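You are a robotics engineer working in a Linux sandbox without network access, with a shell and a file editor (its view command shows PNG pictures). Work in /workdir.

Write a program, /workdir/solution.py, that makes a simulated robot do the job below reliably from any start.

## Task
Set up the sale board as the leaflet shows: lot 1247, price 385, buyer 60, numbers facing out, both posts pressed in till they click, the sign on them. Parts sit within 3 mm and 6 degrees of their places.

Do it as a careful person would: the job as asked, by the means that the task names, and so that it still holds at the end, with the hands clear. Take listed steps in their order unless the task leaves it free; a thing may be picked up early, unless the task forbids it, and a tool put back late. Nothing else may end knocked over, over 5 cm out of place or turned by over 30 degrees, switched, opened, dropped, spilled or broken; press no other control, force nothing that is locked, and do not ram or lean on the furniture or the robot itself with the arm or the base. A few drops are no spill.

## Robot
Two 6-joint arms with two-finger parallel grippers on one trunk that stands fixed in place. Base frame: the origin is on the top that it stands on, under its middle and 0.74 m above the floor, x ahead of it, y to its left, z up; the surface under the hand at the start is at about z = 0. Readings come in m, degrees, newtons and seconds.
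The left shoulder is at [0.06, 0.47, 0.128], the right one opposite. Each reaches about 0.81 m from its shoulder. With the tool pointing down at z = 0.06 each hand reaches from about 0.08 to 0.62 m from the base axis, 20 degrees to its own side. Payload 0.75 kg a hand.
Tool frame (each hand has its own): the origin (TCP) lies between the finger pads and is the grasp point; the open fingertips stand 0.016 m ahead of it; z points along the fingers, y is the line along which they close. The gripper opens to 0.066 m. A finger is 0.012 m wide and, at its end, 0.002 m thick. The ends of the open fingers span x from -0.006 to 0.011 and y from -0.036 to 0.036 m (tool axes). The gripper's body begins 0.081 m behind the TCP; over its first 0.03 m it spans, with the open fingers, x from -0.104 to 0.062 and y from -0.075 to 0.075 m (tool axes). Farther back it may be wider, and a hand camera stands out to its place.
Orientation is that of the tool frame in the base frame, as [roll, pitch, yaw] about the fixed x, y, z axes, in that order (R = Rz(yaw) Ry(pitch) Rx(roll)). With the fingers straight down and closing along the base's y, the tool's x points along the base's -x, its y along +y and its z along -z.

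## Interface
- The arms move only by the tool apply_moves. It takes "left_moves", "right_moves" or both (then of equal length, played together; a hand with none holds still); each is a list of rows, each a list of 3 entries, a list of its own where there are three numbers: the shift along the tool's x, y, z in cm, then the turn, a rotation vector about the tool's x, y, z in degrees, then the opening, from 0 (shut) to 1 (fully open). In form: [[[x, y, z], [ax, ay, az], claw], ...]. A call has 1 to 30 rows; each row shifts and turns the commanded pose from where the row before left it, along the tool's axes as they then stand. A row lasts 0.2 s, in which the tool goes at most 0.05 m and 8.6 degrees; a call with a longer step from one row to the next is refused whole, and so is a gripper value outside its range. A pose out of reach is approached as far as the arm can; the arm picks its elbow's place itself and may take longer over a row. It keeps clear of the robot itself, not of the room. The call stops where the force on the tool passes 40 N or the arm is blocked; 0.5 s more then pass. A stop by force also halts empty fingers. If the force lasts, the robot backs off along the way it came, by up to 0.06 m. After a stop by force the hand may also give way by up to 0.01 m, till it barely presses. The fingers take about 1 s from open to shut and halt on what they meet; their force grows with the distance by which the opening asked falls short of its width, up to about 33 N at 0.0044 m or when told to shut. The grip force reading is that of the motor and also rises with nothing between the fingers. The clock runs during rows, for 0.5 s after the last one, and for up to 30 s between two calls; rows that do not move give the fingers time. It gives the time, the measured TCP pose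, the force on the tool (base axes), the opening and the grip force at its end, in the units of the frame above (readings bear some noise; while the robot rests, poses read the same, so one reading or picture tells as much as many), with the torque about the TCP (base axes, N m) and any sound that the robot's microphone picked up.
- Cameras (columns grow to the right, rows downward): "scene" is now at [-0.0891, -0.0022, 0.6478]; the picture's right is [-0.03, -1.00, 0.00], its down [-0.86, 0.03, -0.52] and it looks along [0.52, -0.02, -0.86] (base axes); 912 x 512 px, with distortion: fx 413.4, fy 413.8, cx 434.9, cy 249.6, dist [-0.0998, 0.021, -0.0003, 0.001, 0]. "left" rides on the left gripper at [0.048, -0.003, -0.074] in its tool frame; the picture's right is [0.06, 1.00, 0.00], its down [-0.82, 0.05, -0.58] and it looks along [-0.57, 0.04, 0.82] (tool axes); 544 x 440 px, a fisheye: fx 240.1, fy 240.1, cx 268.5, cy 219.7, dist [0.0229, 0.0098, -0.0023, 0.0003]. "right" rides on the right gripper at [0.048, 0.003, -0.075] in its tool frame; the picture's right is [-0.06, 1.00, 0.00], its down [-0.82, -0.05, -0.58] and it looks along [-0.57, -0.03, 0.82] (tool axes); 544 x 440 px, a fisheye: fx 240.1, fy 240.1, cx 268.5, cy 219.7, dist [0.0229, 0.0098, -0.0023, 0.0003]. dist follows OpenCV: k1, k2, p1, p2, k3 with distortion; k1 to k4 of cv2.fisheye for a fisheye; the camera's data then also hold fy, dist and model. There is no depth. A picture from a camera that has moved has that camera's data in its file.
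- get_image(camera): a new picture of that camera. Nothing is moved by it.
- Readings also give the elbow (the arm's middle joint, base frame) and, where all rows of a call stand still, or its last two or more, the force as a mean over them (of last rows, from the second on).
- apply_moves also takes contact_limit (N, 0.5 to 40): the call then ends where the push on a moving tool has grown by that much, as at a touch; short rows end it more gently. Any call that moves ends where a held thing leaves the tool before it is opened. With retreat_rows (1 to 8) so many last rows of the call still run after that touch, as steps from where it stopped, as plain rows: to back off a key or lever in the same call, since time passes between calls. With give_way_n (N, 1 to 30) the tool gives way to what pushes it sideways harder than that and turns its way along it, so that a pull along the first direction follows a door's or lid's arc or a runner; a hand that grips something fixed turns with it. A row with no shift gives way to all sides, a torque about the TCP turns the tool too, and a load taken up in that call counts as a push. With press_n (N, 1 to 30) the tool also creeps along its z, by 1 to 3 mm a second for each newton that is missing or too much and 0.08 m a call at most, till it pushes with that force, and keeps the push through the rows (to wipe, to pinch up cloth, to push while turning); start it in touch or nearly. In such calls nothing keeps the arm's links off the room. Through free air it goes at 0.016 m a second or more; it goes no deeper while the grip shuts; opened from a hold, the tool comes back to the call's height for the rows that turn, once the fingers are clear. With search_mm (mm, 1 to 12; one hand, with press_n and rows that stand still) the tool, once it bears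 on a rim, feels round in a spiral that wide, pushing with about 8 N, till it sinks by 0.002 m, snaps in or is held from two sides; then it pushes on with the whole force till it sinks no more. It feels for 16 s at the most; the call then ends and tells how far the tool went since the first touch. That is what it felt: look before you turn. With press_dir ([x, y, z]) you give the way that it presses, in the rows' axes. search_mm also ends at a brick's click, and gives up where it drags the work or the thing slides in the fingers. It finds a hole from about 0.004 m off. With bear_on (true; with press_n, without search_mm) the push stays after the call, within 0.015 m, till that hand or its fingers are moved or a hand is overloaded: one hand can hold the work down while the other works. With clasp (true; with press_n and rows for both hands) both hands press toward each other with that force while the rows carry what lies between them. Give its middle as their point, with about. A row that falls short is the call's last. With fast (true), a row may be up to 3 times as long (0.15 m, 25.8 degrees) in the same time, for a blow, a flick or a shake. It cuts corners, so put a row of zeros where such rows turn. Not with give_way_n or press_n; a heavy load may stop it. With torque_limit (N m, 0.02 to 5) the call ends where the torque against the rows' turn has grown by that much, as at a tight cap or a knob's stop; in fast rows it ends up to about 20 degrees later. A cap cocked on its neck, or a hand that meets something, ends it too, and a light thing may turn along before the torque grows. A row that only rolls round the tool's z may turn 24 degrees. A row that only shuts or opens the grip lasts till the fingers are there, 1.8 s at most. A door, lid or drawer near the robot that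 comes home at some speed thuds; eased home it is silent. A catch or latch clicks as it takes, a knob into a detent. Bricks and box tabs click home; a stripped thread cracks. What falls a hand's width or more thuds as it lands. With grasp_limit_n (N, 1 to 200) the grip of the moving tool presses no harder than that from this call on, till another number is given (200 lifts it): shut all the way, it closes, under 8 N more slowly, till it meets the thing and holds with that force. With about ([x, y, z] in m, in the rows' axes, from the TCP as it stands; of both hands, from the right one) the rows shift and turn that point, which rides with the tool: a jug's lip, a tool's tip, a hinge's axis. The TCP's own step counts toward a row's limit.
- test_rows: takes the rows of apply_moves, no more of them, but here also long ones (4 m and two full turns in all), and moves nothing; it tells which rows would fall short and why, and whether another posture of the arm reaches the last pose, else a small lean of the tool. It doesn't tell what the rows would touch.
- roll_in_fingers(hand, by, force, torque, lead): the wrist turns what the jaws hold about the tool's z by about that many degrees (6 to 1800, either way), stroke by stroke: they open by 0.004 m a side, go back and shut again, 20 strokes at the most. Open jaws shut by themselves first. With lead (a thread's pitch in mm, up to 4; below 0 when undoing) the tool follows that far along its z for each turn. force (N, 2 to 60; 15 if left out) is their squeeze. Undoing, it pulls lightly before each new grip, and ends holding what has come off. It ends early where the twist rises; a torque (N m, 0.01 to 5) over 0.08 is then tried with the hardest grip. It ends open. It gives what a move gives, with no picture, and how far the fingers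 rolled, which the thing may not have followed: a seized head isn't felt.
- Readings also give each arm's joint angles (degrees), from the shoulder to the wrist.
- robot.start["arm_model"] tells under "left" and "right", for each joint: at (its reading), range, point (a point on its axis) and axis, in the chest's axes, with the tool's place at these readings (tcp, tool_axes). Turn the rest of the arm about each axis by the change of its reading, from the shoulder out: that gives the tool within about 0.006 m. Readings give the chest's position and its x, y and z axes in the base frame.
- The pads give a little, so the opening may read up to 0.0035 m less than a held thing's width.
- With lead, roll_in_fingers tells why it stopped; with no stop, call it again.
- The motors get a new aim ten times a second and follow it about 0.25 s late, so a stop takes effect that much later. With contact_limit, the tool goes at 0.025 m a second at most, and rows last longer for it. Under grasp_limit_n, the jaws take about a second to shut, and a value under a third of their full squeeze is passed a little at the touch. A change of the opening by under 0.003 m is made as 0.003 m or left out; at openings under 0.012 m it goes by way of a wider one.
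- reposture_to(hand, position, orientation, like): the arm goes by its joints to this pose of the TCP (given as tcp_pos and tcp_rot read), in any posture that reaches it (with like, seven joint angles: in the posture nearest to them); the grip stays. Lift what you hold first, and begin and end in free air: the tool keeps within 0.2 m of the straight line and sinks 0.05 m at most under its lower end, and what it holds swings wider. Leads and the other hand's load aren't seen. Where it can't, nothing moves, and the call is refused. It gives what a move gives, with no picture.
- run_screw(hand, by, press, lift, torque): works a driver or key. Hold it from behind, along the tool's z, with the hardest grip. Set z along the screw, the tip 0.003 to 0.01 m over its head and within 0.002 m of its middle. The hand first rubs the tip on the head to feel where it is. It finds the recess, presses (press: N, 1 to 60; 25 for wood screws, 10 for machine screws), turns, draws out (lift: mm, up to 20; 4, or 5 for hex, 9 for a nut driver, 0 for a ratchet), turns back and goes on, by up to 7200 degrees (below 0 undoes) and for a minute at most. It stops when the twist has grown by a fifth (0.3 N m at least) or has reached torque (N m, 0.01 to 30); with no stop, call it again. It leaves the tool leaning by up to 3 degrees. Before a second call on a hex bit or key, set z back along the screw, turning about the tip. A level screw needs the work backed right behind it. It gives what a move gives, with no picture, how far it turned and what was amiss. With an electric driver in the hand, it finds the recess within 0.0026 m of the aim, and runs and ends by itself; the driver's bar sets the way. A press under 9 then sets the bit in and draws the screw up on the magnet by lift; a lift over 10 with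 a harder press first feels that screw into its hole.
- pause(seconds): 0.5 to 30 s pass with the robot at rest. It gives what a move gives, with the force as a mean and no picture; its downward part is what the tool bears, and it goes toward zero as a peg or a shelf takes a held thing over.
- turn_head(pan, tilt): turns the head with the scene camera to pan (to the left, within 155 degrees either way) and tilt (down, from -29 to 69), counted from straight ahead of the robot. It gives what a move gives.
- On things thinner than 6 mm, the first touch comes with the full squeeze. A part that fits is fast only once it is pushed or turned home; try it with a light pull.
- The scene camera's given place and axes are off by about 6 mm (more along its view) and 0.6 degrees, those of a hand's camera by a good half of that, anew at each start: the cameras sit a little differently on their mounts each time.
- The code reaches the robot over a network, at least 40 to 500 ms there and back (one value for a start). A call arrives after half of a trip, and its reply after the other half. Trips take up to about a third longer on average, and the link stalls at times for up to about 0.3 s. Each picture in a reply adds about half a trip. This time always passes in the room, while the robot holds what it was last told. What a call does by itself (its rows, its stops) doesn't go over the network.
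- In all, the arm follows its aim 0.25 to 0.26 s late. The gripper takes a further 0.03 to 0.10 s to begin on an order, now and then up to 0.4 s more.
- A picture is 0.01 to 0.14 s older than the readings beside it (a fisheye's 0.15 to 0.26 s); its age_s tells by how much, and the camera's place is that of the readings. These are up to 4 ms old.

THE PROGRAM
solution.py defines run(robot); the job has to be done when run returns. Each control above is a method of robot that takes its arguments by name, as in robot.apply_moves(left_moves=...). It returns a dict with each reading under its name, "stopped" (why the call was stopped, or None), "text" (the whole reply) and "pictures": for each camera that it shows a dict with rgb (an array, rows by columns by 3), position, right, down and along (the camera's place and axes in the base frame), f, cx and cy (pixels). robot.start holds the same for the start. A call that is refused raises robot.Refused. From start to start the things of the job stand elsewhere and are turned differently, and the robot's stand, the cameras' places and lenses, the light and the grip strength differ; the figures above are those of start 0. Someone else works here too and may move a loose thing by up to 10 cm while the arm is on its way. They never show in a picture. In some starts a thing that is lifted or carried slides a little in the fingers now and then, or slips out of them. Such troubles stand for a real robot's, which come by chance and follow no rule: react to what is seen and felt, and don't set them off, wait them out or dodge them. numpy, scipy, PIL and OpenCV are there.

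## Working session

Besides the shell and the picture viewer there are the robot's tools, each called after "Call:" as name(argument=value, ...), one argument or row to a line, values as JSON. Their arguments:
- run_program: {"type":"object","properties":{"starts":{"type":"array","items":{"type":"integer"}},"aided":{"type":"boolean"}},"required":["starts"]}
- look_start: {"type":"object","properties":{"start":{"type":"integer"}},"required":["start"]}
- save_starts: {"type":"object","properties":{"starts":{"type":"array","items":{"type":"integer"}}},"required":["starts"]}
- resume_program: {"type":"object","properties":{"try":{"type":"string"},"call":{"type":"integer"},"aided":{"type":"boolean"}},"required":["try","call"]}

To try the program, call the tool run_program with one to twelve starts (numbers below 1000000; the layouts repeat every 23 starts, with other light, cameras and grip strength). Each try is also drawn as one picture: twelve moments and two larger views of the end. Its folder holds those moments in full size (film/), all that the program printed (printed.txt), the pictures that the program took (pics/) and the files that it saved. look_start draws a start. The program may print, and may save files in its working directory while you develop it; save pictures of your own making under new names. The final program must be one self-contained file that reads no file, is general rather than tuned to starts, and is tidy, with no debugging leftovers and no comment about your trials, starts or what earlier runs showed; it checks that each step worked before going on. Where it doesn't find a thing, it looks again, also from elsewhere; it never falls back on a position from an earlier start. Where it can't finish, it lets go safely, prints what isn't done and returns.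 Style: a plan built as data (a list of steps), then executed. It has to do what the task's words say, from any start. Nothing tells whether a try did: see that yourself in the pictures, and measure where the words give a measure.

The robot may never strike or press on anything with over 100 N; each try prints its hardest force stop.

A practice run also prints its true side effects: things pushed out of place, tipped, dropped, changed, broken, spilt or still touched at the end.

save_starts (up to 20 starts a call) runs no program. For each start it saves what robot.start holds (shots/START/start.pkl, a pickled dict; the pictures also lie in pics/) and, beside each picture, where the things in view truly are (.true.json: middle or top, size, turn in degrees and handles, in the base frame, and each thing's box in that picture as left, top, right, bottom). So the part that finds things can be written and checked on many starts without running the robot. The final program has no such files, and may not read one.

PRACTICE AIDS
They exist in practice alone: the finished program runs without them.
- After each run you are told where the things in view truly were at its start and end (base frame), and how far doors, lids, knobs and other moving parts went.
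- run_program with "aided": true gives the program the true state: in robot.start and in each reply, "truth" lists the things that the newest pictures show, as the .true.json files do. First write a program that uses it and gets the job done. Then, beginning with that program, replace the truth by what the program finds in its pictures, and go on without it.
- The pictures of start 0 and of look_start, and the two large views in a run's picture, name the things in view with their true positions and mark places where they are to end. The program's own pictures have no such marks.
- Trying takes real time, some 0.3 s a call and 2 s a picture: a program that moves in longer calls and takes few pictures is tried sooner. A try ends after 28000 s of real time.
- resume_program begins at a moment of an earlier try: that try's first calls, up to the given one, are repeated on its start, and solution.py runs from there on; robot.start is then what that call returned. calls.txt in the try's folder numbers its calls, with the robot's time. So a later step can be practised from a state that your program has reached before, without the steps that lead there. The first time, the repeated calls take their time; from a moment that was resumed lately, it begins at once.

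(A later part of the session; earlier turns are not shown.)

```bash
cd /workdir; cat src/10_geometry.py src/20_shapes.py
```

```text
"""Sets up the sale board: number blocks into their pockets, two posts pressed home, the sign on top.

One Kalman filter holds the arms' and cameras' errors and the pose of every thing; it is fed by
fitting edge models of the things to the pictures. A planner picks hand, grip and path for each move.
Metres and radians throughout; a pose is a 4 x 4 matrix; a thing's frame has x to its right, y to
its back and z up, with the origin in the middle of its foot.
"""
import itertools
from collections import namedtuple

import cv2
import numpy as np
from scipy.spatial import ConvexHull
from scipy.spatial.transform import Rotation

MM, DEG = 1e-3, np.pi / 180
HANDS = ('left', 'right')
UP = np.array([0., 0., 1.])


class Trouble(Exception):
    """A step went otherwise than planned."""


# ---------------------------------------------------------------- poses

def pose(position=(0, 0, 0), rotation=np.eye(3)):
    position, rotation = np.asarray(position, float), np.asarray(rotation, float)
    T = np.zeros(np.broadcast_shapes(position.shape[:-1], rotation.shape[:-2]) + (4, 4))
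    T[..., :3, :3], T[..., :3, 3], T[..., 3, 3] = rotation, position, 1
    return T


def turn(axis, angle):
    """The pose turned about axis 0, 1 or 2; angle may be an array."""
    i, j = (axis + 1) % 3, (axis + 2) % 3
    T = np.zeros(np.shape(angle) + (4, 4))
    T[..., axis, axis] = T[..., 3, 3] = 1
    T[..., i, i] = T[..., j, j] = np.cos(angle)
    T[..., j, i] = np.sin(angle)
    T[..., i, j] = -T[..., j, i]
    return T


def shift(x=0., y=0., z=0.):
    return pose((x, y, z))


def inv(T):
    R = np.swapaxes(T[..., :3, :3], -1, -2)
    return pose(-(R @ T[..., :3, 3:])[..., 0], R)


def apply(T, points):
    return np.atleast_2d(points) @ np.swapaxes(T[..., :3, :3], -1, -2) + T[..., None, :3, 3]


def twist(d):
    """The pose of a shift and a rotation vector."""
    return pose(d[..., :3], Rotation.from_rotvec(d[..., 3:]).as_matrix())


def untwist(T):
    return np.concatenate([T[..., :3, 3], Rotation.from_matrix(T[..., :3, :3]).as_rotvec()], -1)


def carry(T):
    """The matrix that takes a small twist in the frame T to the same motion in T's parent frame."""
    R = T[:3, :3]
    return np.block([[R, np.cross(T[:3, 3], R.T).T], [np.zeros((3, 3)), R]])


def norm(v):
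    return np.linalg.norm(v, axis=-1)


def unit(v):
    return v / (norm(v)[..., None] + 1e-12)


# ---------------------------------------------------------------- the arms' kinematics

SHOULDER = {'left': np.array([.06, .47, .128]), 'right': np.array([.06, -.47, .128])}
ELBOW, FOREARM, HAND_LENGTH = np.array([.0595, 0, .3]), .3, .2
JOINT_LOW = np.array([-150, -95, 34, -120, 14, -170]) * DEG
JOINT_HIGH = np.array([150, 66, 165, 120, 121, 170]) * DEG


def links(hand, q):
    """The frames of the six joints and of the tool at joint angles q."""
    waist = pose(SHOULDER[hand]) @ turn(2, q[..., 0])
    shoulder = waist @ turn(1, q[..., 1])
    elbow = shoulder @ pose(ELBOW) @ turn(1, q[..., 2])
    roll = elbow @ shift(z=FOREARM) @ turn(2, q[..., 3])
    pitch = roll @ turn(1, q[..., 4])
    wrist = pitch @ turn(2, q[..., 5])
    return waist, shoulder, elbow, roll, pitch, wrist, wrist @ shift(z=HAND_LENGTH)


def forward(hand, q):
    return links(hand, q)[-1]


def inverse(hand, T):
    """The joint angles, elbow up, of a tool pose; beyond reach they are those of the stretched arm."""
    w = T[..., :3, 3] - HAND_LENGTH * T[..., :3, 2] - SHOULDER[hand]
    upper, crook = norm(ELBOW), np.arctan2(ELBOW[0], ELBOW[2])
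    bend = np.arccos(np.clip((norm(w) ** 2 - upper ** 2 - FOREARM ** 2) / (2 * upper * FOREARM), -1, 1))
    waist = np.arctan2(w[..., 1], w[..., 0])
    shoulder = (np.arctan2(norm(w[..., :2]), w[..., 2]) - crook
                - np.arctan2(FOREARM * np.sin(bend), upper + FOREARM * np.cos(bend)))
    M = turn(1, -shoulder - bend - crook) @ turn(2, -waist) @ T
    return np.stack([waist, shoulder, bend + crook, np.arctan2(M[..., 1, 2], M[..., 0, 2]),
                     np.arccos(np.clip(M[..., 2, 2], -1, 1)), np.arctan2(M[..., 2, 1], -M[..., 2, 0])], -1)


def leeway(q):
    """How far the joints are from the ends of their working ranges (below 0: outside)."""
    return np.minimum(q - JOINT_LOW, JOINT_HIGH - q).min(-1)


def jacobian(hand, q):
    """The tool's speed and spin (base axes) for each joint's speed."""
    *frames, tool = links(hand, q)
    axes = np.array([F[:3, k] for F, k in zip(frames, (2, 1, 1, 2, 1, 2))])
    return np.hstack([np.cross(axes, [tool[:3, 3] - F[:3, 3] for F in frames]), axes]).T


# ---------------------------------------------------------------- shapes

# Each paint's colour on an upright face and on a level one.
PAINTS = dict(mat=((108, 140, 118), (108, 140, 118)), wood=((120, 88, 44), (175, 140, 91)),
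              white=((172, 180, 165), (223, 230, 218)), yellow=((156, 132, 25), (224, 204, 126)),
              blue=((35, 77, 104), (87, 134, 180)), red=((86, 40, 33), (141, 70, 68)),
              brass=((130, 98, 18), (145, 122, 58)), pine=((147, 131, 87), (200, 178, 135)),
              robot=((38, 42, 40), (48, 53, 50)))
PALETTE, ROOM_COLOUR = np.array(list(PAINTS.values()), float), np.array([185, 194, 185])
MAT, WHITE, ROBOT = (list(PAINTS).index(paint) for paint in ('mat', 'white', 'robot'))
MOST_PLANES = 14


def box(x0, x1, y0, y1, z0, z1):
    return np.array(list(itertools.product((x0, x1), (y0, y1), (z0, z1)))) * MM


def ring(radius, z, x=0, y=0):
    a = np.arange(12) * 30 * DEG
    return np.c_[x + radius * np.cos(a), y + radius * np.sin(a), np.full(12, z)] * MM


def rod(radius, z0, z1, x=0, y=0):
    return np.vstack([ring(radius, z0, x, y), ring(radius, z1, x, y)])


class Shape:
    """Convex solids, each (corners, paint), and the rims of holes in their tops.

    An edge is its two ends and the normals of its two faces; those of the rims come last.
    """

    def __init__(self, solids, rims=()):
        planes, edges, owners = [], [], []
        for n, (corners, _) in enumerate(solids):
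            hull = ConvexHull(corners)
            faces = np.round(hull.equations, 6) + 0.
            planes.append(np.resize(np.unique(faces, axis=0), (MOST_PLANES, 4)))
            for f, triangle in enumerate(hull.simplices):
                for k, g in enumerate(hull.neighbors[f]):
                    if g > f and faces[f, :3] @ faces[g, :3] < .9999:
                        edges.append([*corners[np.delete(triangle, k)], faces[f, :3], faces[g, :3]])
                        owners.append(n)
        for rim in rims:
            edges += [[a, b, UP, UP] for a, b in zip(rim, np.roll(rim, -1, 0))]
        self.edges, self.planes = np.array(edges), np.array(planes)
        self.corners = [corners for corners, _ in solids]
        self.paints = np.array([list(PAINTS).index(paint) for _, paint in solids])
        self.edge_paints = self.paints[owners]
        self.centres = np.array([corners.mean(0) for corners in self.corners])
        self.radii = np.array([norm(corners - corners.mean(0)).max() for corners in self.corners])
        self.low, self.high = np.vstack(self.corners).min(0), np.vstack(self.corners).max(0)
        self.middle = (self.low + self.high) / 2
        self.outline = np.vstack([np.linspace(a, b, 2 + int(norm(b - a) / .012)) for a, b, _, _ in self.edges])


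def skin(corners, spacing):
    """Points all over a solid whose eight corners are ordered like those of a box."""
    c = corners.reshape(2, 2, 2, 3)
    steps = [np.linspace(0, 1, 1 + int(np.ceil(norm(np.diff(c, axis=k)).max() / spacing))) for k in range(3)]
    u = np.array(list(itertools.product(*steps)))
    u = u[((u == 0) | (u == 1)).any(1)]
    return np.einsum('ni,nj,nk,ijkd->nd', *[np.c_[1 - w, w] for w in u.T], c)


# The board's steps from the top down: paint of the row, front, back, height, line of the pockets, their count (mm).
STEPS = (('white', 12, 100, 98, 32, 4), ('yellow', -44, 12, 60, -24, 3), ('blue', -100, -44, 22, -80, 2))
POCKET_DEPTH, POST_DEPTH, POST_SHOULDER, POST_LENGTH = 14, 25, 77, 95
POCKETS = {paint: [(121 - 48 * k, y, height) for k in reversed(range(count))]
           for paint, _, _, height, y, count in STEPS}
HOLES = [(-120, 84, 98), (120, 84, 98)]

BOARD = Shape([(box(-155, 155, front, back, 0, height), 'wood') for _, front, back, height, _, _ in STEPS]
              + [(box(-147, -57, y - 6, y + 6, height, height + 34), paint) for paint, _, _, height, y, _ in STEPS],
              [box(x - 20.7, x + 20.7, y - 9.75, y + 9.75, z, z)[[0, 4, 6, 2]]
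               for row in POCKETS.values() for x, y, z in row] + [ring(7.4, z, x, y) for x, y, z in HOLES])
BLOCKS = {paint: Shape([(box(-20, 20, -9, 9, 0, 56), paint)]) for paint in POCKETS}
POST = Shape([(rod(7.1, 0, POST_SHOULDER), 'brass'), (rod(4.05, POST_SHOULDER, POST_LENGTH - 1), 'brass')])
HOLDER = Shape([(box(-50, 50, -22, 22, 0, 24), 'pine')])
SIGN = Shape([(box(-140, 140, -9, 9, 0, 50), 'red')])
LEAFLET = Shape([(apply(shift(y=-96.5 * MM) @ turn(0, -26.9 * DEG), box(-210, 210, 0, 3, 0, 297)), 'white'),
                 (box(-210, 210, -94, 96.5, 0, 1), 'white')])
POLE_LEAN = turn(1, -12.2 * DEG)
BODY = Shape([(rod(52, 0, 40), 'robot'), (apply(POLE_LEAN, rod(36, 0, 620)), 'robot')]
             + [(corners, 'robot') for y in (-470, 470)
                for corners in (rod(108, 0, 24, 60, y), rod(62, 0, 170, 60, y), box(-140, 0, y - 42, y + 42, 0, 50))])

# A finger's sections along the tool's z: z, then x and y (beyond the half opening) from and to (mm).
FINGER = ((16, -1.8, 8.1, 0, 2), (-20, -14.5, 15, 3.5, 18.3), (-40, -23, 23, 5.5, 27), (-68, -29, 29, 7, 29))
FINGER_PIECES = [np.array([[s[1 + i], s[3 + j], s[0]] for i in (0, 1) for j in (0, 1) for s in pair]) * MM
                 for pair in zip(FINGER, FINGER[1:])]
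HAND_PIECES = [box(-36, 30, -75, 75, -100, -68), box(-104, -55, -26, 26, -130, -83), box(40, 62, -9, 9, -90, -68),
               box(-35, 35, -35, 35, -230, -100)]
FINGERS = {side: Shape([(corners * (1, side, 1), 'robot') for corners in FINGER_PIECES]) for side in (-1, 1)}
FINGERTIPS = {side: Shape([(FINGER_PIECES[0] * (1, side, 1), 'robot')]) for side in (-1, 1)}
PALM = Shape([(corners, 'robot') for corners in HAND_PIECES])
UPPER_ARM = Shape([(box(-35, 35, -48, 48, -30, 320), 'robot'), (box(0, 95, -48, 48, 265, 335), 'robot')])
LOWER_ARM = Shape([(rod(46, 0, 320), 'robot')])
FULL_OPENING = .066
PAD = np.array([3., 0, 8]) * MM


def gripper_points():
    """Points on the gripper, the side to which each opens, and the room that each needs."""
    parts = [(skin(corners * (1, side, 1), spacing * MM), side, room * MM) for side in (-1, 1)
             for corners, spacing, room in zip(FINGER_PIECES, (8, 14, 16), (0, 2, 3))]
    parts += [(skin(corners, spacing * MM), 0, room * MM)
              for corners, spacing, room in zip(HAND_PIECES, (17, 18, 12, 26), (4, 5, 3, 10))]
    return (np.vstack([p for p, _, _ in parts]),
            *(np.concatenate([np.full(len(part[0]), part[k]) for part in parts]) for k in (1, 2)))


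GRIPPER, GRIPPER_SIDE, GRIPPER_ROOM = gripper_points()


def arm_bodies(hand, q, opening):
    _, shoulder, elbow, _, _, _, tool = links(hand, q)
    return ([(UPPER_ARM, shoulder), (LOWER_ARM, elbow), (PALM, tool)]
            + [(FINGERS[side], tool @ shift(y=side * opening / 2)) for side in FINGERS])


class Solids:
    """The solids of several bodies, each (shape, pose), in the base frame."""

    def __init__(self, bodies):
        self.planes = np.vstack([shape.planes @ inv(T) for shape, T in bodies])
        self.centres = np.vstack([apply(T, shape.centres) for shape, T in bodies])
        self.radii = np.concatenate([shape.radii for shape, _ in bodies])
        self.paints = np.concatenate([shape.paints for shape, _ in bodies])
        self.owners = np.concatenate([[k] * len(shape.paints) for k, (shape, _) in enumerate(bodies)])

    def distance(self, points, within=.05):
        """Each point's distance to the nearest solid, up to `within` (below 0: inside it)."""
        flat = points.reshape(-1, 3)
        nearest = np.full(len(flat), within)
        gaps = norm(self.centres - np.clip(self.centres, flat.min(0), flat.max(0))) - self.radii
        for k in np.flatnonzero(gaps < within):
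            close = np.flatnonzero(((flat - self.centres[k]) ** 2).sum(1) < (self.radii[k] + within) ** 2)
            heights = self.planes[k, :, :3] @ flat[close].T + self.planes[k, :, 3:]
            nearest[close] = np.minimum(nearest[close], heights.max(0))
        return nearest.reshape(points.shape[:-1])

    def cast(self, origin, rays):
        """For each ray: how far it goes, and the body (-1: none), the paint and the colour that it meets."""
        depth, solid, level = np.full(len(rays), np.inf), np.full(len(rays), -1), np.zeros((len(rays), 1))
        toward = self.centres - origin
        grazing = np.where(norm(toward) > self.radii, np.sqrt(abs(norm(toward) ** 2 - self.radii ** 2)), -np.inf)
        passes = rays @ toward.T > grazing
        for k in np.flatnonzero(passes.any(0)):
            i, planes = np.flatnonzero(passes[:, k]), self.planes[k]
            slope = rays[i] @ planes[:, :3].T + 1e-12
            t = -(planes[:, :3] @ origin + planes[:, 3]) / slope
            entries = np.where(slope < 0, t, -np.inf)
            enter, leave = entries.max(1), np.where(slope < 0, np.inf, t).min(1)
            hit = (0 < enter) & (enter < leave) & (enter < depth[i])
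            depth[i[hit]], solid[i[hit]] = enter[hit], k
            level[i[hit], 0] = np.maximum(planes[entries[hit].argmax(1), 2], 0)
        paint = np.append(self.paints, MAT)[solid]
        colour = PALETTE[paint, 0] * (1 - level) + PALETTE[paint, 1] * level
        return depth, np.append(self.owners, -1)[solid], paint, colour
```

```bash
cd /workdir; cat src/30_view.py
```

```text
# ---------------------------------------------------------------- pictures

# Where a pixel may show each paint, by the logarithms of red and of blue over green, and by its green.
HUES = dict(mat=lambda r, b, g: (r < -.13) & (b < .03) & (g > 30),
            wood=lambda r, b, g: (b < -.2) & (r > .03 - .25 * b),
            white=lambda r, b, g: (abs(r + .03) < .11) & (abs(b + .055) < .125) & (g > 70),
            yellow=lambda r, b, g: (b < -.24) & (r > -.08) & (r < .07 - .22 * b),
            blue=lambda r, b, g: (r < -.15) & (b > .08),
            red=lambda r, b, g: (r > .3) & (b > -.25),
            brass=lambda r, b, g: (r > .05) & (b < -.45),
            pine=lambda r, b, g: (r > 0) & (r < .34) & (b < -.15) & (b > -.8),
            robot=lambda r, b, g: (g < 70) & (abs(r) < .3) & (abs(b) < .3))
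RANDOM = np.random.default_rng(0)

Marks = namedtuple('Marks', 'points pixels normals changes doubts shares')
Fit = namedtuple('Fit', 'pose u information count edges fill')


class View:
    """A picture with its lens, its colours balanced on the green mat. `eye` is its camera's pose."""

    def __init__(self, camera, picture, balances, mat=None):
        self.camera, self.fisheye, self.k = camera, picture['model'] == 'fisheye', np.array(picture['dist'], float)
        self.focal, self.centre = np.array([picture['f'], picture['fy']]), np.array([picture['cx'], picture['cy']])
        axes = Rotation.from_matrix(np.c_[picture['right'], picture['down'], picture['along']])
        self.eye = self.told = pose(picture['position'], axes.as_matrix())
        rgb = cv2.GaussianBlur(picture['rgb'].astype(np.float32), (0, 0), .7) + 1
        r, g, b = rgb.transpose(2, 0, 1)
        green = (g * g > 1.25 * r * b) & (g > 1.05 * r) & (g > b) & (g > 40)
        if green.mean() > (.2 if camera in balances else .02):
            balances[camera] = (PALETTE[MAT, 0] / np.median(rgb[green], 0)).astype(np.float32)
        self.rgb = rgb * balances.get(camera, 1)
        r, g, b = self.rgb.transpose(2, 0, 1)
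        r, b = np.log(r / g), np.log(b / g)
        self.hues = np.array([HUES[paint](r, b, g) for paint in PAINTS])
        self.size, self.slopes, self.mat = np.array(g.shape[::-1]), {}, mat

    def project(self, points):
        """The pixels of points in the base frame; those outside the field get pixels far off."""
        p, k = (points - self.eye[:3, 3]) @ self.eye[:3, :3], self.k
        inside = p[..., 2:] > (.47 if self.fisheye else .4) * norm(p)[..., None]
        xy = p[..., :2] / np.where(inside, p[..., 2:], 1)
        r2 = (xy * xy).sum(-1, keepdims=True) + 1e-18
        if self.fisheye:
            angle = np.arctan(np.sqrt(r2))
            xy = xy * angle * np.polyval([*k[::-1], 1], angle * angle) / np.sqrt(r2)
        else:
            xy = xy * (np.polyval([k[4], k[1], k[0], 1], r2) + 2 * (xy @ k[[3, 2]])[..., None]) + r2 * k[[3, 2]]
        return np.where(inside, xy * self.focal + self.centre, -1e4)

    def rays(self, pixels):
        matrix = np.array([[self.focal[0], 0, self.centre[0]], [0, self.focal[1], self.centre[1]], [0, 0, 1]])
        xy = (cv2.fisheye if self.fisheye else cv2).undistortPoints(pixels[:, None].astype(float), matrix, self.k)
        return unit(np.c_[xy[:, 0], np.ones(len(xy))]) @ self.eye[:3, :3].T

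    def on_level(self, rays, height):
        """Where rays meet the level at that height."""
        return self.eye[:3, 3] + rays * (height - self.eye[2, 3]) / np.minimum(rays[..., 2:], -1e-3)

    def over_mat(self, points):
        return ((points > self.mat.min(0)) & (points < self.mat.max(0)))[..., :2].all(-1)

    def holds(self, pixels, margin=4):
        return ((pixels > margin) & (pixels < self.size - 1 - margin)).all(-1)

    def cells(self, pixels):
        """The rows and columns of pixels, for indexing."""
        nearest = np.clip(np.round(pixels), 0, self.size - 1).astype(int)
        return nearest[..., 1], nearest[..., 0]

    def colours(self, pixels):
        x, y = np.moveaxis(pixels.astype(np.float32), -1, 0)
        return cv2.remap(self.rgb, x, y, cv2.INTER_LINEAR, borderMode=cv2.BORDER_REPLICATE)

    def slope(self, blur):
        if blur not in self.slopes:
            soft = cv2.GaussianBlur(self.rgb, (0, 0), blur)
            self.slopes[blur] = np.dstack([cv2.Sobel(soft, -1, 1, 0), cv2.Sobel(soft, -1, 0, 1)]) * (blur / 8)
        return self.slopes[blur]

    def cover(self, corners):
        """The pixels that a convex solid covers."""
        chords = corners[:, None, None] + np.linspace(0, .5, 7)[:, None] * (corners - corners[:, None])[:, :, None]
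        pixels = self.project(chords.reshape(-1, 3))
        pixels, mask = pixels[pixels[:, 0] > -1e3], np.zeros(self.size[::-1], np.uint8)
        if len(pixels) > 2:
            cv2.fillConvexPoly(mask, cv2.convexHull(np.round(pixels).astype(np.int32)), 1)
        return cv2.dilate(mask, np.ones((5, 5), np.uint8)) > 0


def anneal(score, first, jitter, rounds):
    """Hill climbing by a swarm, in steps that halve from round to round; gives the swarm, the best first."""
    swarm = first
    for n in range(rounds):
        best = swarm[np.argsort(-score(swarm, n))[:len(first) // 25]]
        swarm = np.vstack([best, *(best + RANDOM.normal(size=(12,) + best.shape) * jitter / 2 ** n)])
    return swarm[np.argsort(-score(swarm, rounds))]


def edge_marks(view, shape, T, others):
    """Points on those edges of a shape that should show, each with the change of colour expected across it,
    the variance of its place and its share in fixing the shape along each of the shape's axes."""
    origin, focal = view.eye[:3, 3], view.focal[0]
    a, b, one, other = shape.edges.transpose(1, 0, 2)
    eye = apply(inv(T), origin)[0]
    facing = (((eye - a) * one).sum(1) > 0).astype(int) + (((eye - a) * other).sum(1) > 0)
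    rim = np.arange(len(a)) >= len(shape.edge_paints)
    shown = (facing == 1) | (facing == 2) & (rim | ((one * other).sum(1) < .8))
    counts = shown * np.ceil(norm(np.cross(unit(eye - a), unit(eye - b))) * focal / 4).astype(int)
    edge = np.repeat(np.arange(len(a)), counts)
    along = (np.arange(len(edge)) - np.repeat(np.cumsum(counts) - counts, counts) + .5) / counts[edge]
    points = a[edge] + (b - a)[edge] * along[:, None]
    inside = view.holds(view.project(apply(T, points)))
    edge, points = edge[inside], points[inside]

    spots, tangents = apply(T, points), unit((b - a)[edge]) @ T[:3, :3].T
    rays, ranges, pixels = unit(spots - origin), norm(spots - origin), view.project(spots)
    across = unit(np.cross(rays, tangents))
    normals = unit(view.project(spots + 1e-5 * tangents) - pixels)[:, ::-1] * (-1, 1)
    normals *= np.sign(((view.project(spots + 1e-5 * across) - pixels) * normals).sum(1))[:, None]
    fan = unit(rays + np.array([0, 2, -2])[:, None, None] * across / focal)
    depth, owner, _, colour = (v.reshape(3, len(edge), *v.shape[1:])
                               for v in Solids([(shape, T)] + others).cast(origin, fan.reshape(-1, 3)))
    colour[(owner < 0) & ~view.over_mat(view.on_level(fan, 0))] = ROOM_COLOUR
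    hidden = (depth[0] < ranges - 1.5 * MM) | ((owner > 0) & (depth < ranges))[1:].any(0)
    rim = rim[edge]
    hidden |= rim & ((depth < ranges - 12 * MM) | (owner > 0))[1:].any(0)
    inward = (np.cross(T[:3, 2], tangents) * across).sum(1) > 0
    colour[1, rim & inward] *= .6
    colour[2, rim & ~inward] *= .6
    step, grey = colour[1] - colour[2], unit(unit(colour[1]) + unit(colour[2]))
    changes = unit(.4 * (step * grey).sum(1)[:, None] * grey + 225 * (unit(colour[1]) - unit(colour[2])))
    keep = ~hidden & (norm(step) > 35)
    doubts = .4 ** 2 + np.bincount(edge[keep], minlength=len(a))[edge] * (.25 ** 2 + (.2 * MM * focal / ranges) ** 2)
    shares = (1 - unit(b - a)[edge] ** 2) * np.where((owner[1] == 0) != (owner[2] == 0), 1, .4)[:, None]
    return Marks(*(v[keep] for v in (points, pixels, normals, changes, doubts, shares)))


def find_edges(view, marks, reach):
    """For each mark: the pixel of the best matching edge across it, and how plain that edge is (0 to 1)."""
    steps = np.arange(-reach - 1, reach + 1.1, .5)
    across = marks.pixels[:, None] + steps[:, None] * marks.normals[:, None]
    tangents = marks.normals[:, None, ::-1] * (-1, 1)
    profile = (sum(view.colours(across + s * tangents) for s in (-1.3, 0, 1.3)) * marks.changes[:, None]).sum(2) / 3
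    slope, steps = profile[:, 2:] - profile[:, :-2], steps[2:-2]
    before, here, after = slope[:, :-2], slope[:, 1:-1], slope[:, 2:]
    worth = ((here >= before) & (here > after)) * np.clip(here, 0, 25) * np.exp(-.5 * (steps / (.8 * reach)) ** 2)
    best = np.arange(len(worth)), worth.argmax(1)
    bow = np.minimum(before[best] - 2 * here[best] + after[best], -1e-6)
    offsets = steps[best[1]] + .25 * np.clip((before[best] - after[best]) / bow, -1, 1)
    return marks.pixels + offsets[:, None] * marks.normals, np.clip((here[best] - 2) / 10, 0, 1) * (worth[best] > 0)


def colour_fill(view, shape, T, others):
    """The share of a shape's pixels that have the paint expected there."""
    spots = apply(T, np.vstack([RANDOM.dirichlet(np.full(len(corners), 2 / len(corners)), 150) @ corners
                                for corners in shape.corners]))
    pixels = view.project(spots)
    _, owner, paint, _ = Solids([(shape, T)] + others).cast(view.eye[:3, 3], unit(spots - view.eye[:3, 3]))
    own = view.holds(pixels) & (owner == 0)
    return view.hues[(paint[own], *view.cells(pixels[own]))].sum() / max(own.sum(), 1)


def fit_shape(view, shape, T, others, root, guess=None):
    """Fits the pose T @ twist(root @ u) to the picture, where u is standard normal beforehand."""
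    def pixels_at(u, points):
        return view.project(apply(T @ twist(u @ root.T), points))

    def sensitivity(u, marks):
        moved = pixels_at(u + 1e-4 * np.eye(6), marks.points) - pixels_at(u, marks.points)
        return np.clip((moved * marks.normals).sum(-1).T / 1e-4, -300, 300)

    def match(swarm, n):
        slopes = view.slope(2 ** int(np.clip(np.log2(spread) - 1 - n, 0, 3)))
        wanted = (few.normals[:, :, None] * few.changes[:, None]).reshape(-1, 6)
        pixels = pixels_at(swarm, few.points)
        found = np.tanh((slopes[view.cells(pixels)] * wanted).sum(-1) / 12) * view.holds(pixels)
        return found.mean(1) - .003 * (swarm ** 2).sum(1)

    u = np.zeros(6) if guess is None else np.linalg.solve(root, untwist(inv(T) @ guess))
    marks = edge_marks(view, shape, T @ twist(root @ u), others)
    if len(marks.points) < 8:
        return None
    spread = np.percentile(norm(sensitivity(u, marks)), 80)
    if guess is None and spread > 1.8:
        few = Marks(*(v[::1 + len(marks.points) // 150] for v in marks))
        u = anneal(match, np.vstack([u, 1.2 * RANDOM.normal(size=(600, 6))]), .6, int(min(np.log2(spread), 4)) + 1)[0]
    for reach in (4, 3, 2):
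        marks = edge_marks(view, shape, T @ twist(root @ u), others)
        if len(marks.points) < 8:
            return None
        found, plain = find_edges(view, marks, reach)
        misses, J, step = ((marks.pixels - found) * marks.normals).sum(1), sensitivity(u, marks), np.zeros(6)
        for _ in range(6):
            weights = plain / marks.doubts / (1 + ((misses + J @ step) / (.4 * reach)) ** 2) ** 2
            information = J.T * weights @ J
            step = -np.linalg.solve(information + np.eye(6), J.T * weights @ misses + u)
        u = u + step
    met = (plain > .15) & (abs(misses + J @ step) < 1.1)
    T = T @ twist(root @ u)
    edges = ((met @ marks.shares + 3 * met.mean()) / (marks.shares.sum(0) + 3)).min()
    return Fit(T, u, information, len(met), edges, colour_fill(view, shape, T, others))


def likely_poses(view, shape, rest, known):
    """Poses on the mat, the likeliest first, at which a shape explains pixels that the known bodies don't."""
    covered, evidence = np.zeros(view.hues.shape, bool), np.zeros(view.hues.shape, np.float32)
    for body, T in known:
        for corners, paint in zip(body.corners, body.paints):
            covered[paint] |= view.cover(apply(T, corners))
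    covered[WHITE] |= ~view.cover(view.mat)
    size = np.sort(shape.high - shape.low)
    inset = min(size[0] / 5, 10 * MM)
    for paint in set(shape.paints):
        signs = np.where(view.hues[paint] & ~covered[paint], 1., np.where(covered.any(0), 0., -1.))
        evidence[paint] = cv2.GaussianBlur(signs, (0, 0), 1)
    pixels = np.argwhere(evidence[shape.paints[0]] > 0)[:, ::-1]
    if len(pixels) < 15:
        return []
    middle = apply(rest, shape.middle)[0]
    spots = view.on_level(view.rays(pixels[RANDOM.integers(len(pixels), size=20000)]), middle[2])
    spots = spots[view.over_mat(spots)][:3000, :2]
    if len(spots) < 100:
        return []

    a, b, one, other = np.repeat(shape.edges[:len(shape.edge_paints)], 3, 0).transpose(1, 0, 2)
    points, paints = a + (b - a) * np.resize([.17, .5, .83], len(a))[:, None], np.repeat(shape.edge_paints, 3)
    outward, lengths = inset * unit(one + other), np.sqrt(norm(b - a))

    def poses_of(swarm):
        return pose(swarm * (1, 1, 0)) @ turn(2, swarm[:, 2]) @ shift(*-middle[:2]) @ rest

    def match(swarm, _):
        T = poses_of(swarm)
        toward = apply(inv(T), view.eye[:3, 3]) - points
        outline = lengths * (((toward * one).sum(-1) > 0) != ((toward * other).sum(-1) > 0))
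        inner, outer = (view.project(apply(T, points + s * outward)) for s in (-1, 1))
        gains = 1.5 * evidence[(paints, *view.cells(inner))] - evidence[(paints, *view.cells(outer))]
        return (gains * outline * view.holds(inner)).sum(1) / outline.sum(1)

    jitter = np.array([2 * inset, 2 * inset, 6 * inset / size[2]])
    swarm = anneal(match, np.c_[spots, RANDOM.uniform(-np.pi, np.pi, len(spots))], jitter, 3)
    swarm, picks = swarm[match(swarm, 0) > .4], []
    while len(swarm) and len(picks) < 8:
        picks.append(swarm[0])
        swarm = swarm[(norm(swarm[:, :2] - swarm[0, :2]) > 3 * inset) | (np.cos(swarm[:, 2] - swarm[0, 2]) < .9)]
    return poses_of(np.array(picks)) if picks else []
```

```bash
cd /workdir; cat src/40_belief.py
```

```text
# ---------------------------------------------------------------- what is where

SHAPES = dict(board=BOARD, leaflet=LEAFLET, sign=SIGN, holder=HOLDER, post=POST, **BLOCKS)
DIGITS = dict(white='1247', yellow='3589', blue='06')
STOCK = dict(board=1, leaflet=1, sign=1, holder=1, post=2, **{paint: len(DIGITS[paint]) for paint in DIGITS})
HOLDER_SEATS = [shift(x * MM, 0, 4 * MM) for x in (-28, 28)]


def spread(x, y, z, about_x, about_y, about_z):
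    return np.array([x * MM, y * MM, z * MM, about_x * DEG, about_y * DEG, about_z * DEG])


def on_table(millimetres, degrees):
    return spread(millimetres, millimetres, .2, .15, .15, degrees)


SCENE_ERROR, MOUNT_ERROR = spread(5, 5, 9, .6, .6, .6), spread(2.5, 2.5, 5, .4, .4, .4)
JOINT_ERROR = np.array([.8, .8, .8, 2.5, 2.5, 2.5]) * DEG
SAG_ERROR = np.array([.01, .15, .2, 1.2, 1.2, .01]) * DEG
SLACK = np.array([.08, .08, .1, .22, .22, .22]) * DEG


def weight_moments(hand, q):
    """The moments (N m) of the arm's own weight about its joints."""
    _, shoulder, elbow, roll, pitch, _, _ = links(hand, q)
    masses = [(.8, shoulder @ pose(.7 * ELBOW)), (.8, elbow @ shift(z=.15)), (.9, pitch @ shift(z=.09))]
    moments = np.zeros(q.shape)
    for joint, frame, axis, first in ((1, shoulder, 1, 0), (2, elbow, 1, 1), (3, roll, 2, 2), (4, pitch, 1, 2)):
        lever = sum(mass * (at - frame)[..., :3, 3] for mass, at in masses[first:])
        moments[..., joint] = (np.cross(lever, -9.8 * UP) * frame[..., :3, axis]).sum(-1)
    return moments


def tool_reading(reply, hand):
    return pose(reply[hand + '_tcp_pos'], Rotation.from_euler('xyz', reply[hand + '_tcp_rot'], True).as_matrix())


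class Thing:
    """A thing, posed relative to its parent: the table (None), a hand or another thing."""

    def __init__(self, kind, row):
        self.kind, self.shape, self.row = kind, SHAPES[kind], row
        self.parent, self.relative = None, np.eye(4)


class Belief:
    """A Kalman filter. Its state has rows of six: the scene camera's error; for each arm the errors of its
    camera's mount, of its joints' zeros, of their sag and of their slack; then each thing's error."""

    ARM_ROWS = dict(left=1, right=5)

    def __init__(self, start):
        self.things, self.balances, self.mat = [], {}, None
        self.angles, self.openings, self.mounts = {}, {}, {}
        self.x = np.zeros((9, 6))
        self.P = np.diag(np.concatenate([SCENE_ERROR] + 2 * [MOUNT_ERROR, JOINT_ERROR, SAG_ERROR, SLACK]) ** 2)
        self.read(start)
        for hand in HANDS:
            self.mounts[hand] = inv(tool_reading(start, hand)) @ View(hand, start['pictures'][hand], self.balances).told

    def read(self, reply):
        """Takes in the arms' readings; the slack of an arm that has moved is known less well."""
        for hand in HANDS:
            angles = inverse(hand, tool_reading(reply, hand))
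            kept = np.exp(-norm(angles - self.angles.get(hand, angles)) / .6)
            row = self.ARM_ROWS[hand] + 3
            span = slice(6 * row, 6 * row + 6)
            self.x[row] *= kept
            self.P[span] *= kept
            self.P[:, span] *= kept
            self.P[span, span] += (1 - kept ** 2) * np.diag(SLACK ** 2)
            self.angles[hand], self.openings[hand] = angles, reply[hand + '_gripper_width']

    def joint_error(self, hand, q, x=None):
        x, row = self.x if x is None else x, self.ARM_ROWS[hand]
        return x[..., row + 1, :] + x[..., row + 2, :] * weight_moments(hand, q) + x[..., row + 3, :]

    def joints(self, hand, x=None):
        return self.angles[hand] + self.joint_error(hand, self.angles[hand], x)

    def where(self, what, x=None):
        """The true pose of a thing, of a hand's tool or of the table (None)."""
        x = self.x if x is None else x
        if what is None:
            return np.eye(4)
        if what in HANDS:
            return forward(what, self.joints(what, x))
        return self.where(what.parent, x) @ what.relative @ twist(x[..., what.row, :])

    def eye(self, view, x):
        if view.camera in HANDS:
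            return self.where(view.camera, x) @ self.mounts[view.camera] @ twist(x[..., self.ARM_ROWS[view.camera], :])
        return view.told @ twist(x[..., 0, :])

    def all(self, kind):
        return [thing for thing in self.things if thing.kind == kind]

    def bodies(self, without=()):
        """Every thing and the robot, without the given things and arms."""
        bodies = [(thing.shape, self.where(thing)) for thing in self.things if thing not in without]
        for hand in set(HANDS) - set(without):
            bodies += arm_bodies(hand, self.joints(hand), self.openings[hand])
        return bodies + [(BODY, np.eye(4))]

    def linearise(self, function):
        """A pose that depends on the state, its derivative and a square root of its covariance."""
        T = function(self.x)
        H = untwist(inv(T) @ function(self.x + 1e-6 * np.eye(self.x.size).reshape(-1, *self.x.shape))).T / 1e-6
        return T, H, np.linalg.cholesky(H @ self.P @ H.T + np.diag(spread(.05, .05, .05, .02, .02, .02) ** 2))

    def absorb(self, H, root, u, information):
        gain = np.linalg.solve(root, H @ self.P).T
        self.x += (gain @ u).reshape(-1, 6)
        self.P -= gain @ (np.eye(6) - np.linalg.inv(np.eye(6) + information)) @ gain.T
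        for thing in self.things:
            thing.relative = thing.relative @ twist(self.x[thing.row])
        self.x[9:] = 0

    def loosen(self, thing, amount, frame=None):
        """Adds doubt to a thing's pose, along and about the axes of a frame (else the base's, at its middle)."""
        T, span = self.where(thing), slice(6 * thing.row, 6 * thing.row + 6)
        root = carry(inv(T) @ (pose(apply(T, thing.shape.middle)[0]) if frame is None else frame)) * amount
        self.P[span, span] += root @ root.T

    def set(self, thing, parent, relative, amount):
        """Gives a thing a pose that owes nothing to what was known of it."""
        span = slice(6 * thing.row, 6 * thing.row + 6)
        thing.parent, thing.relative = parent, relative
        self.P[span] = self.P[:, span] = 0
        self.loosen(thing, amount)

    def add(self, kind, parent, relative, amount):
        thing = Thing(kind, len(self.x))
        self.x, self.P = np.pad(self.x, ((0, 1), (0, 0))), np.pad(self.P, (0, 6))
        self.things.append(thing)
        self.set(thing, parent, relative, amount)
        return thing

    def hand_over(self, thing, parent):
        """Gives a thing another parent and keeps what is known of its pose."""
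        thing.relative, H, _ = self.linearise(lambda x: inv(self.where(parent, x)) @ self.where(thing, x))
        thing.parent, F = parent, np.eye(self.x.size)
        F[6 * thing.row:6 * thing.row + 6] = H
        self.P = F @ self.P @ F.T

    def insist(self, function, amount):
        """Takes in that a pose which depends on the state is the identity, within an amount."""
        T, H, root = self.linearise(function)
        A = root / amount[:, None]
        self.absorb(H, root, np.linalg.solve(np.eye(6) + A.T @ A, A.T @ (untwist(inv(T)) / amount)), A.T @ A)

    def fit(self, view, shape, where, others, guess=None):
        """Fits a shape whose pose depends on the state; gives the fit and what it takes to absorb it."""
        view.eye = self.eye(view, self.x)
        T, H, root = self.linearise(lambda x: inv(self.eye(view, x)) @ where(x))
        return fit_shape(view, shape, view.eye @ T, others, root, guess), H, root

    def track(self, view, thing, guess=None):
        """Corrects the state by a thing's edges: True if it shows, False if it is missed, None if it is hidden."""
        fit, H, root = self.fit(view, thing.shape, lambda x: self.where(thing, x), self.bodies([thing]), guess)
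        thing.fit = fit
        if fit is None or fit.count < 14:
            return None
        if not convincing(thing.kind, fit):
            return False
        self.absorb(H, root, fit.u, fit.information)
        return True

    def learn_fingers(self, view):
        """Corrects the camera's mount by the outlines of its hand's fingertips."""
        hand = view.camera
        for side in (-1, 1):
            slide = shift(y=side * self.openings[hand] / 2)
            rest = Shape([(corners, 'robot') for corners in FINGERS[side].corners[1:]])
            others = self.bodies([hand]) + [(rest, self.where(hand) @ slide)]
            fit, H, root = self.fit(view, FINGERTIPS[side], lambda x: self.where(hand, x) @ slide, others)
            self.finger_fit = fit
            if fit and fit.edges > .6:
                self.absorb(H, root, fit.u, fit.information / 2)

    def learn_mat(self, view):
        """The mat's rectangle, from the green pixels that hang together with its middle."""
        green = cv2.morphologyEx(view.hues[MAT].astype(np.uint8), cv2.MORPH_OPEN, np.ones((5, 5), np.uint8))
        _, labels, stats, _ = cv2.connectedComponentsWithStats(green)
        large = stats[:, cv2.CC_STAT_AREA] > .1 * stats[1:, cv2.CC_STAT_AREA].max()
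        spots = view.on_level(view.rays(np.argwhere(large[labels] & (labels > 0))[::5, ::-1]), 0)
        (x0, y0, _), (x1, y1, _) = np.percentile(spots, (.1, 99.9), 0) / MM
        self.mat = view.mat = box(x0, x1, y0, y1, 0, 0)[::2]

    def search(self, view, kind, rests, without=()):
        """The best fit of a shape on the mat to pixels that no known thing explains, or None."""
        view.eye = self.eye(view, self.x)
        shape, known = SHAPES[kind], self.bodies(without)
        solids, fits = Solids(known), []
        for rest in rests:
            for T in likely_poses(view, shape, rest, known):
                size = norm(shape.high - shape.low)
                root = carry(inv(T) @ pose(apply(T, shape.middle)[0])) * spread(
                    2 + 15 * size, 2 + 15 * size, 3, .7, .7, 2 + .5 / size)
                fit = fit_shape(view, shape, T, known, root)
                if fit and fit.count >= 18 and convincing(kind, fit, .1) and solids.distance(
                        apply(fit.pose, shape.centres)).min() > 3 * MM:
                    fits.append((fit.edges + .3 * fit.fill, fit, rest))
        if not fits:
            return None
        _, fit, rest = max(fits, key=lambda entry: entry[0])
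        flat = fit.pose @ inv(rest)
        return shift(*flat[:2, 3]) @ turn(2, np.arctan2(flat[1, 0], flat[0, 0])) @ rest, fit.pose


def convincing(kind, fit, more=0):
    least_edges, least_fill = dict(leaflet=(.45, .5), post=(.5, .45), sign=(.55, .25)).get(kind, (.55, .5))
    return fit.edges > least_edges + more and fit.fill > least_fill and fit.u @ fit.u < 40
```

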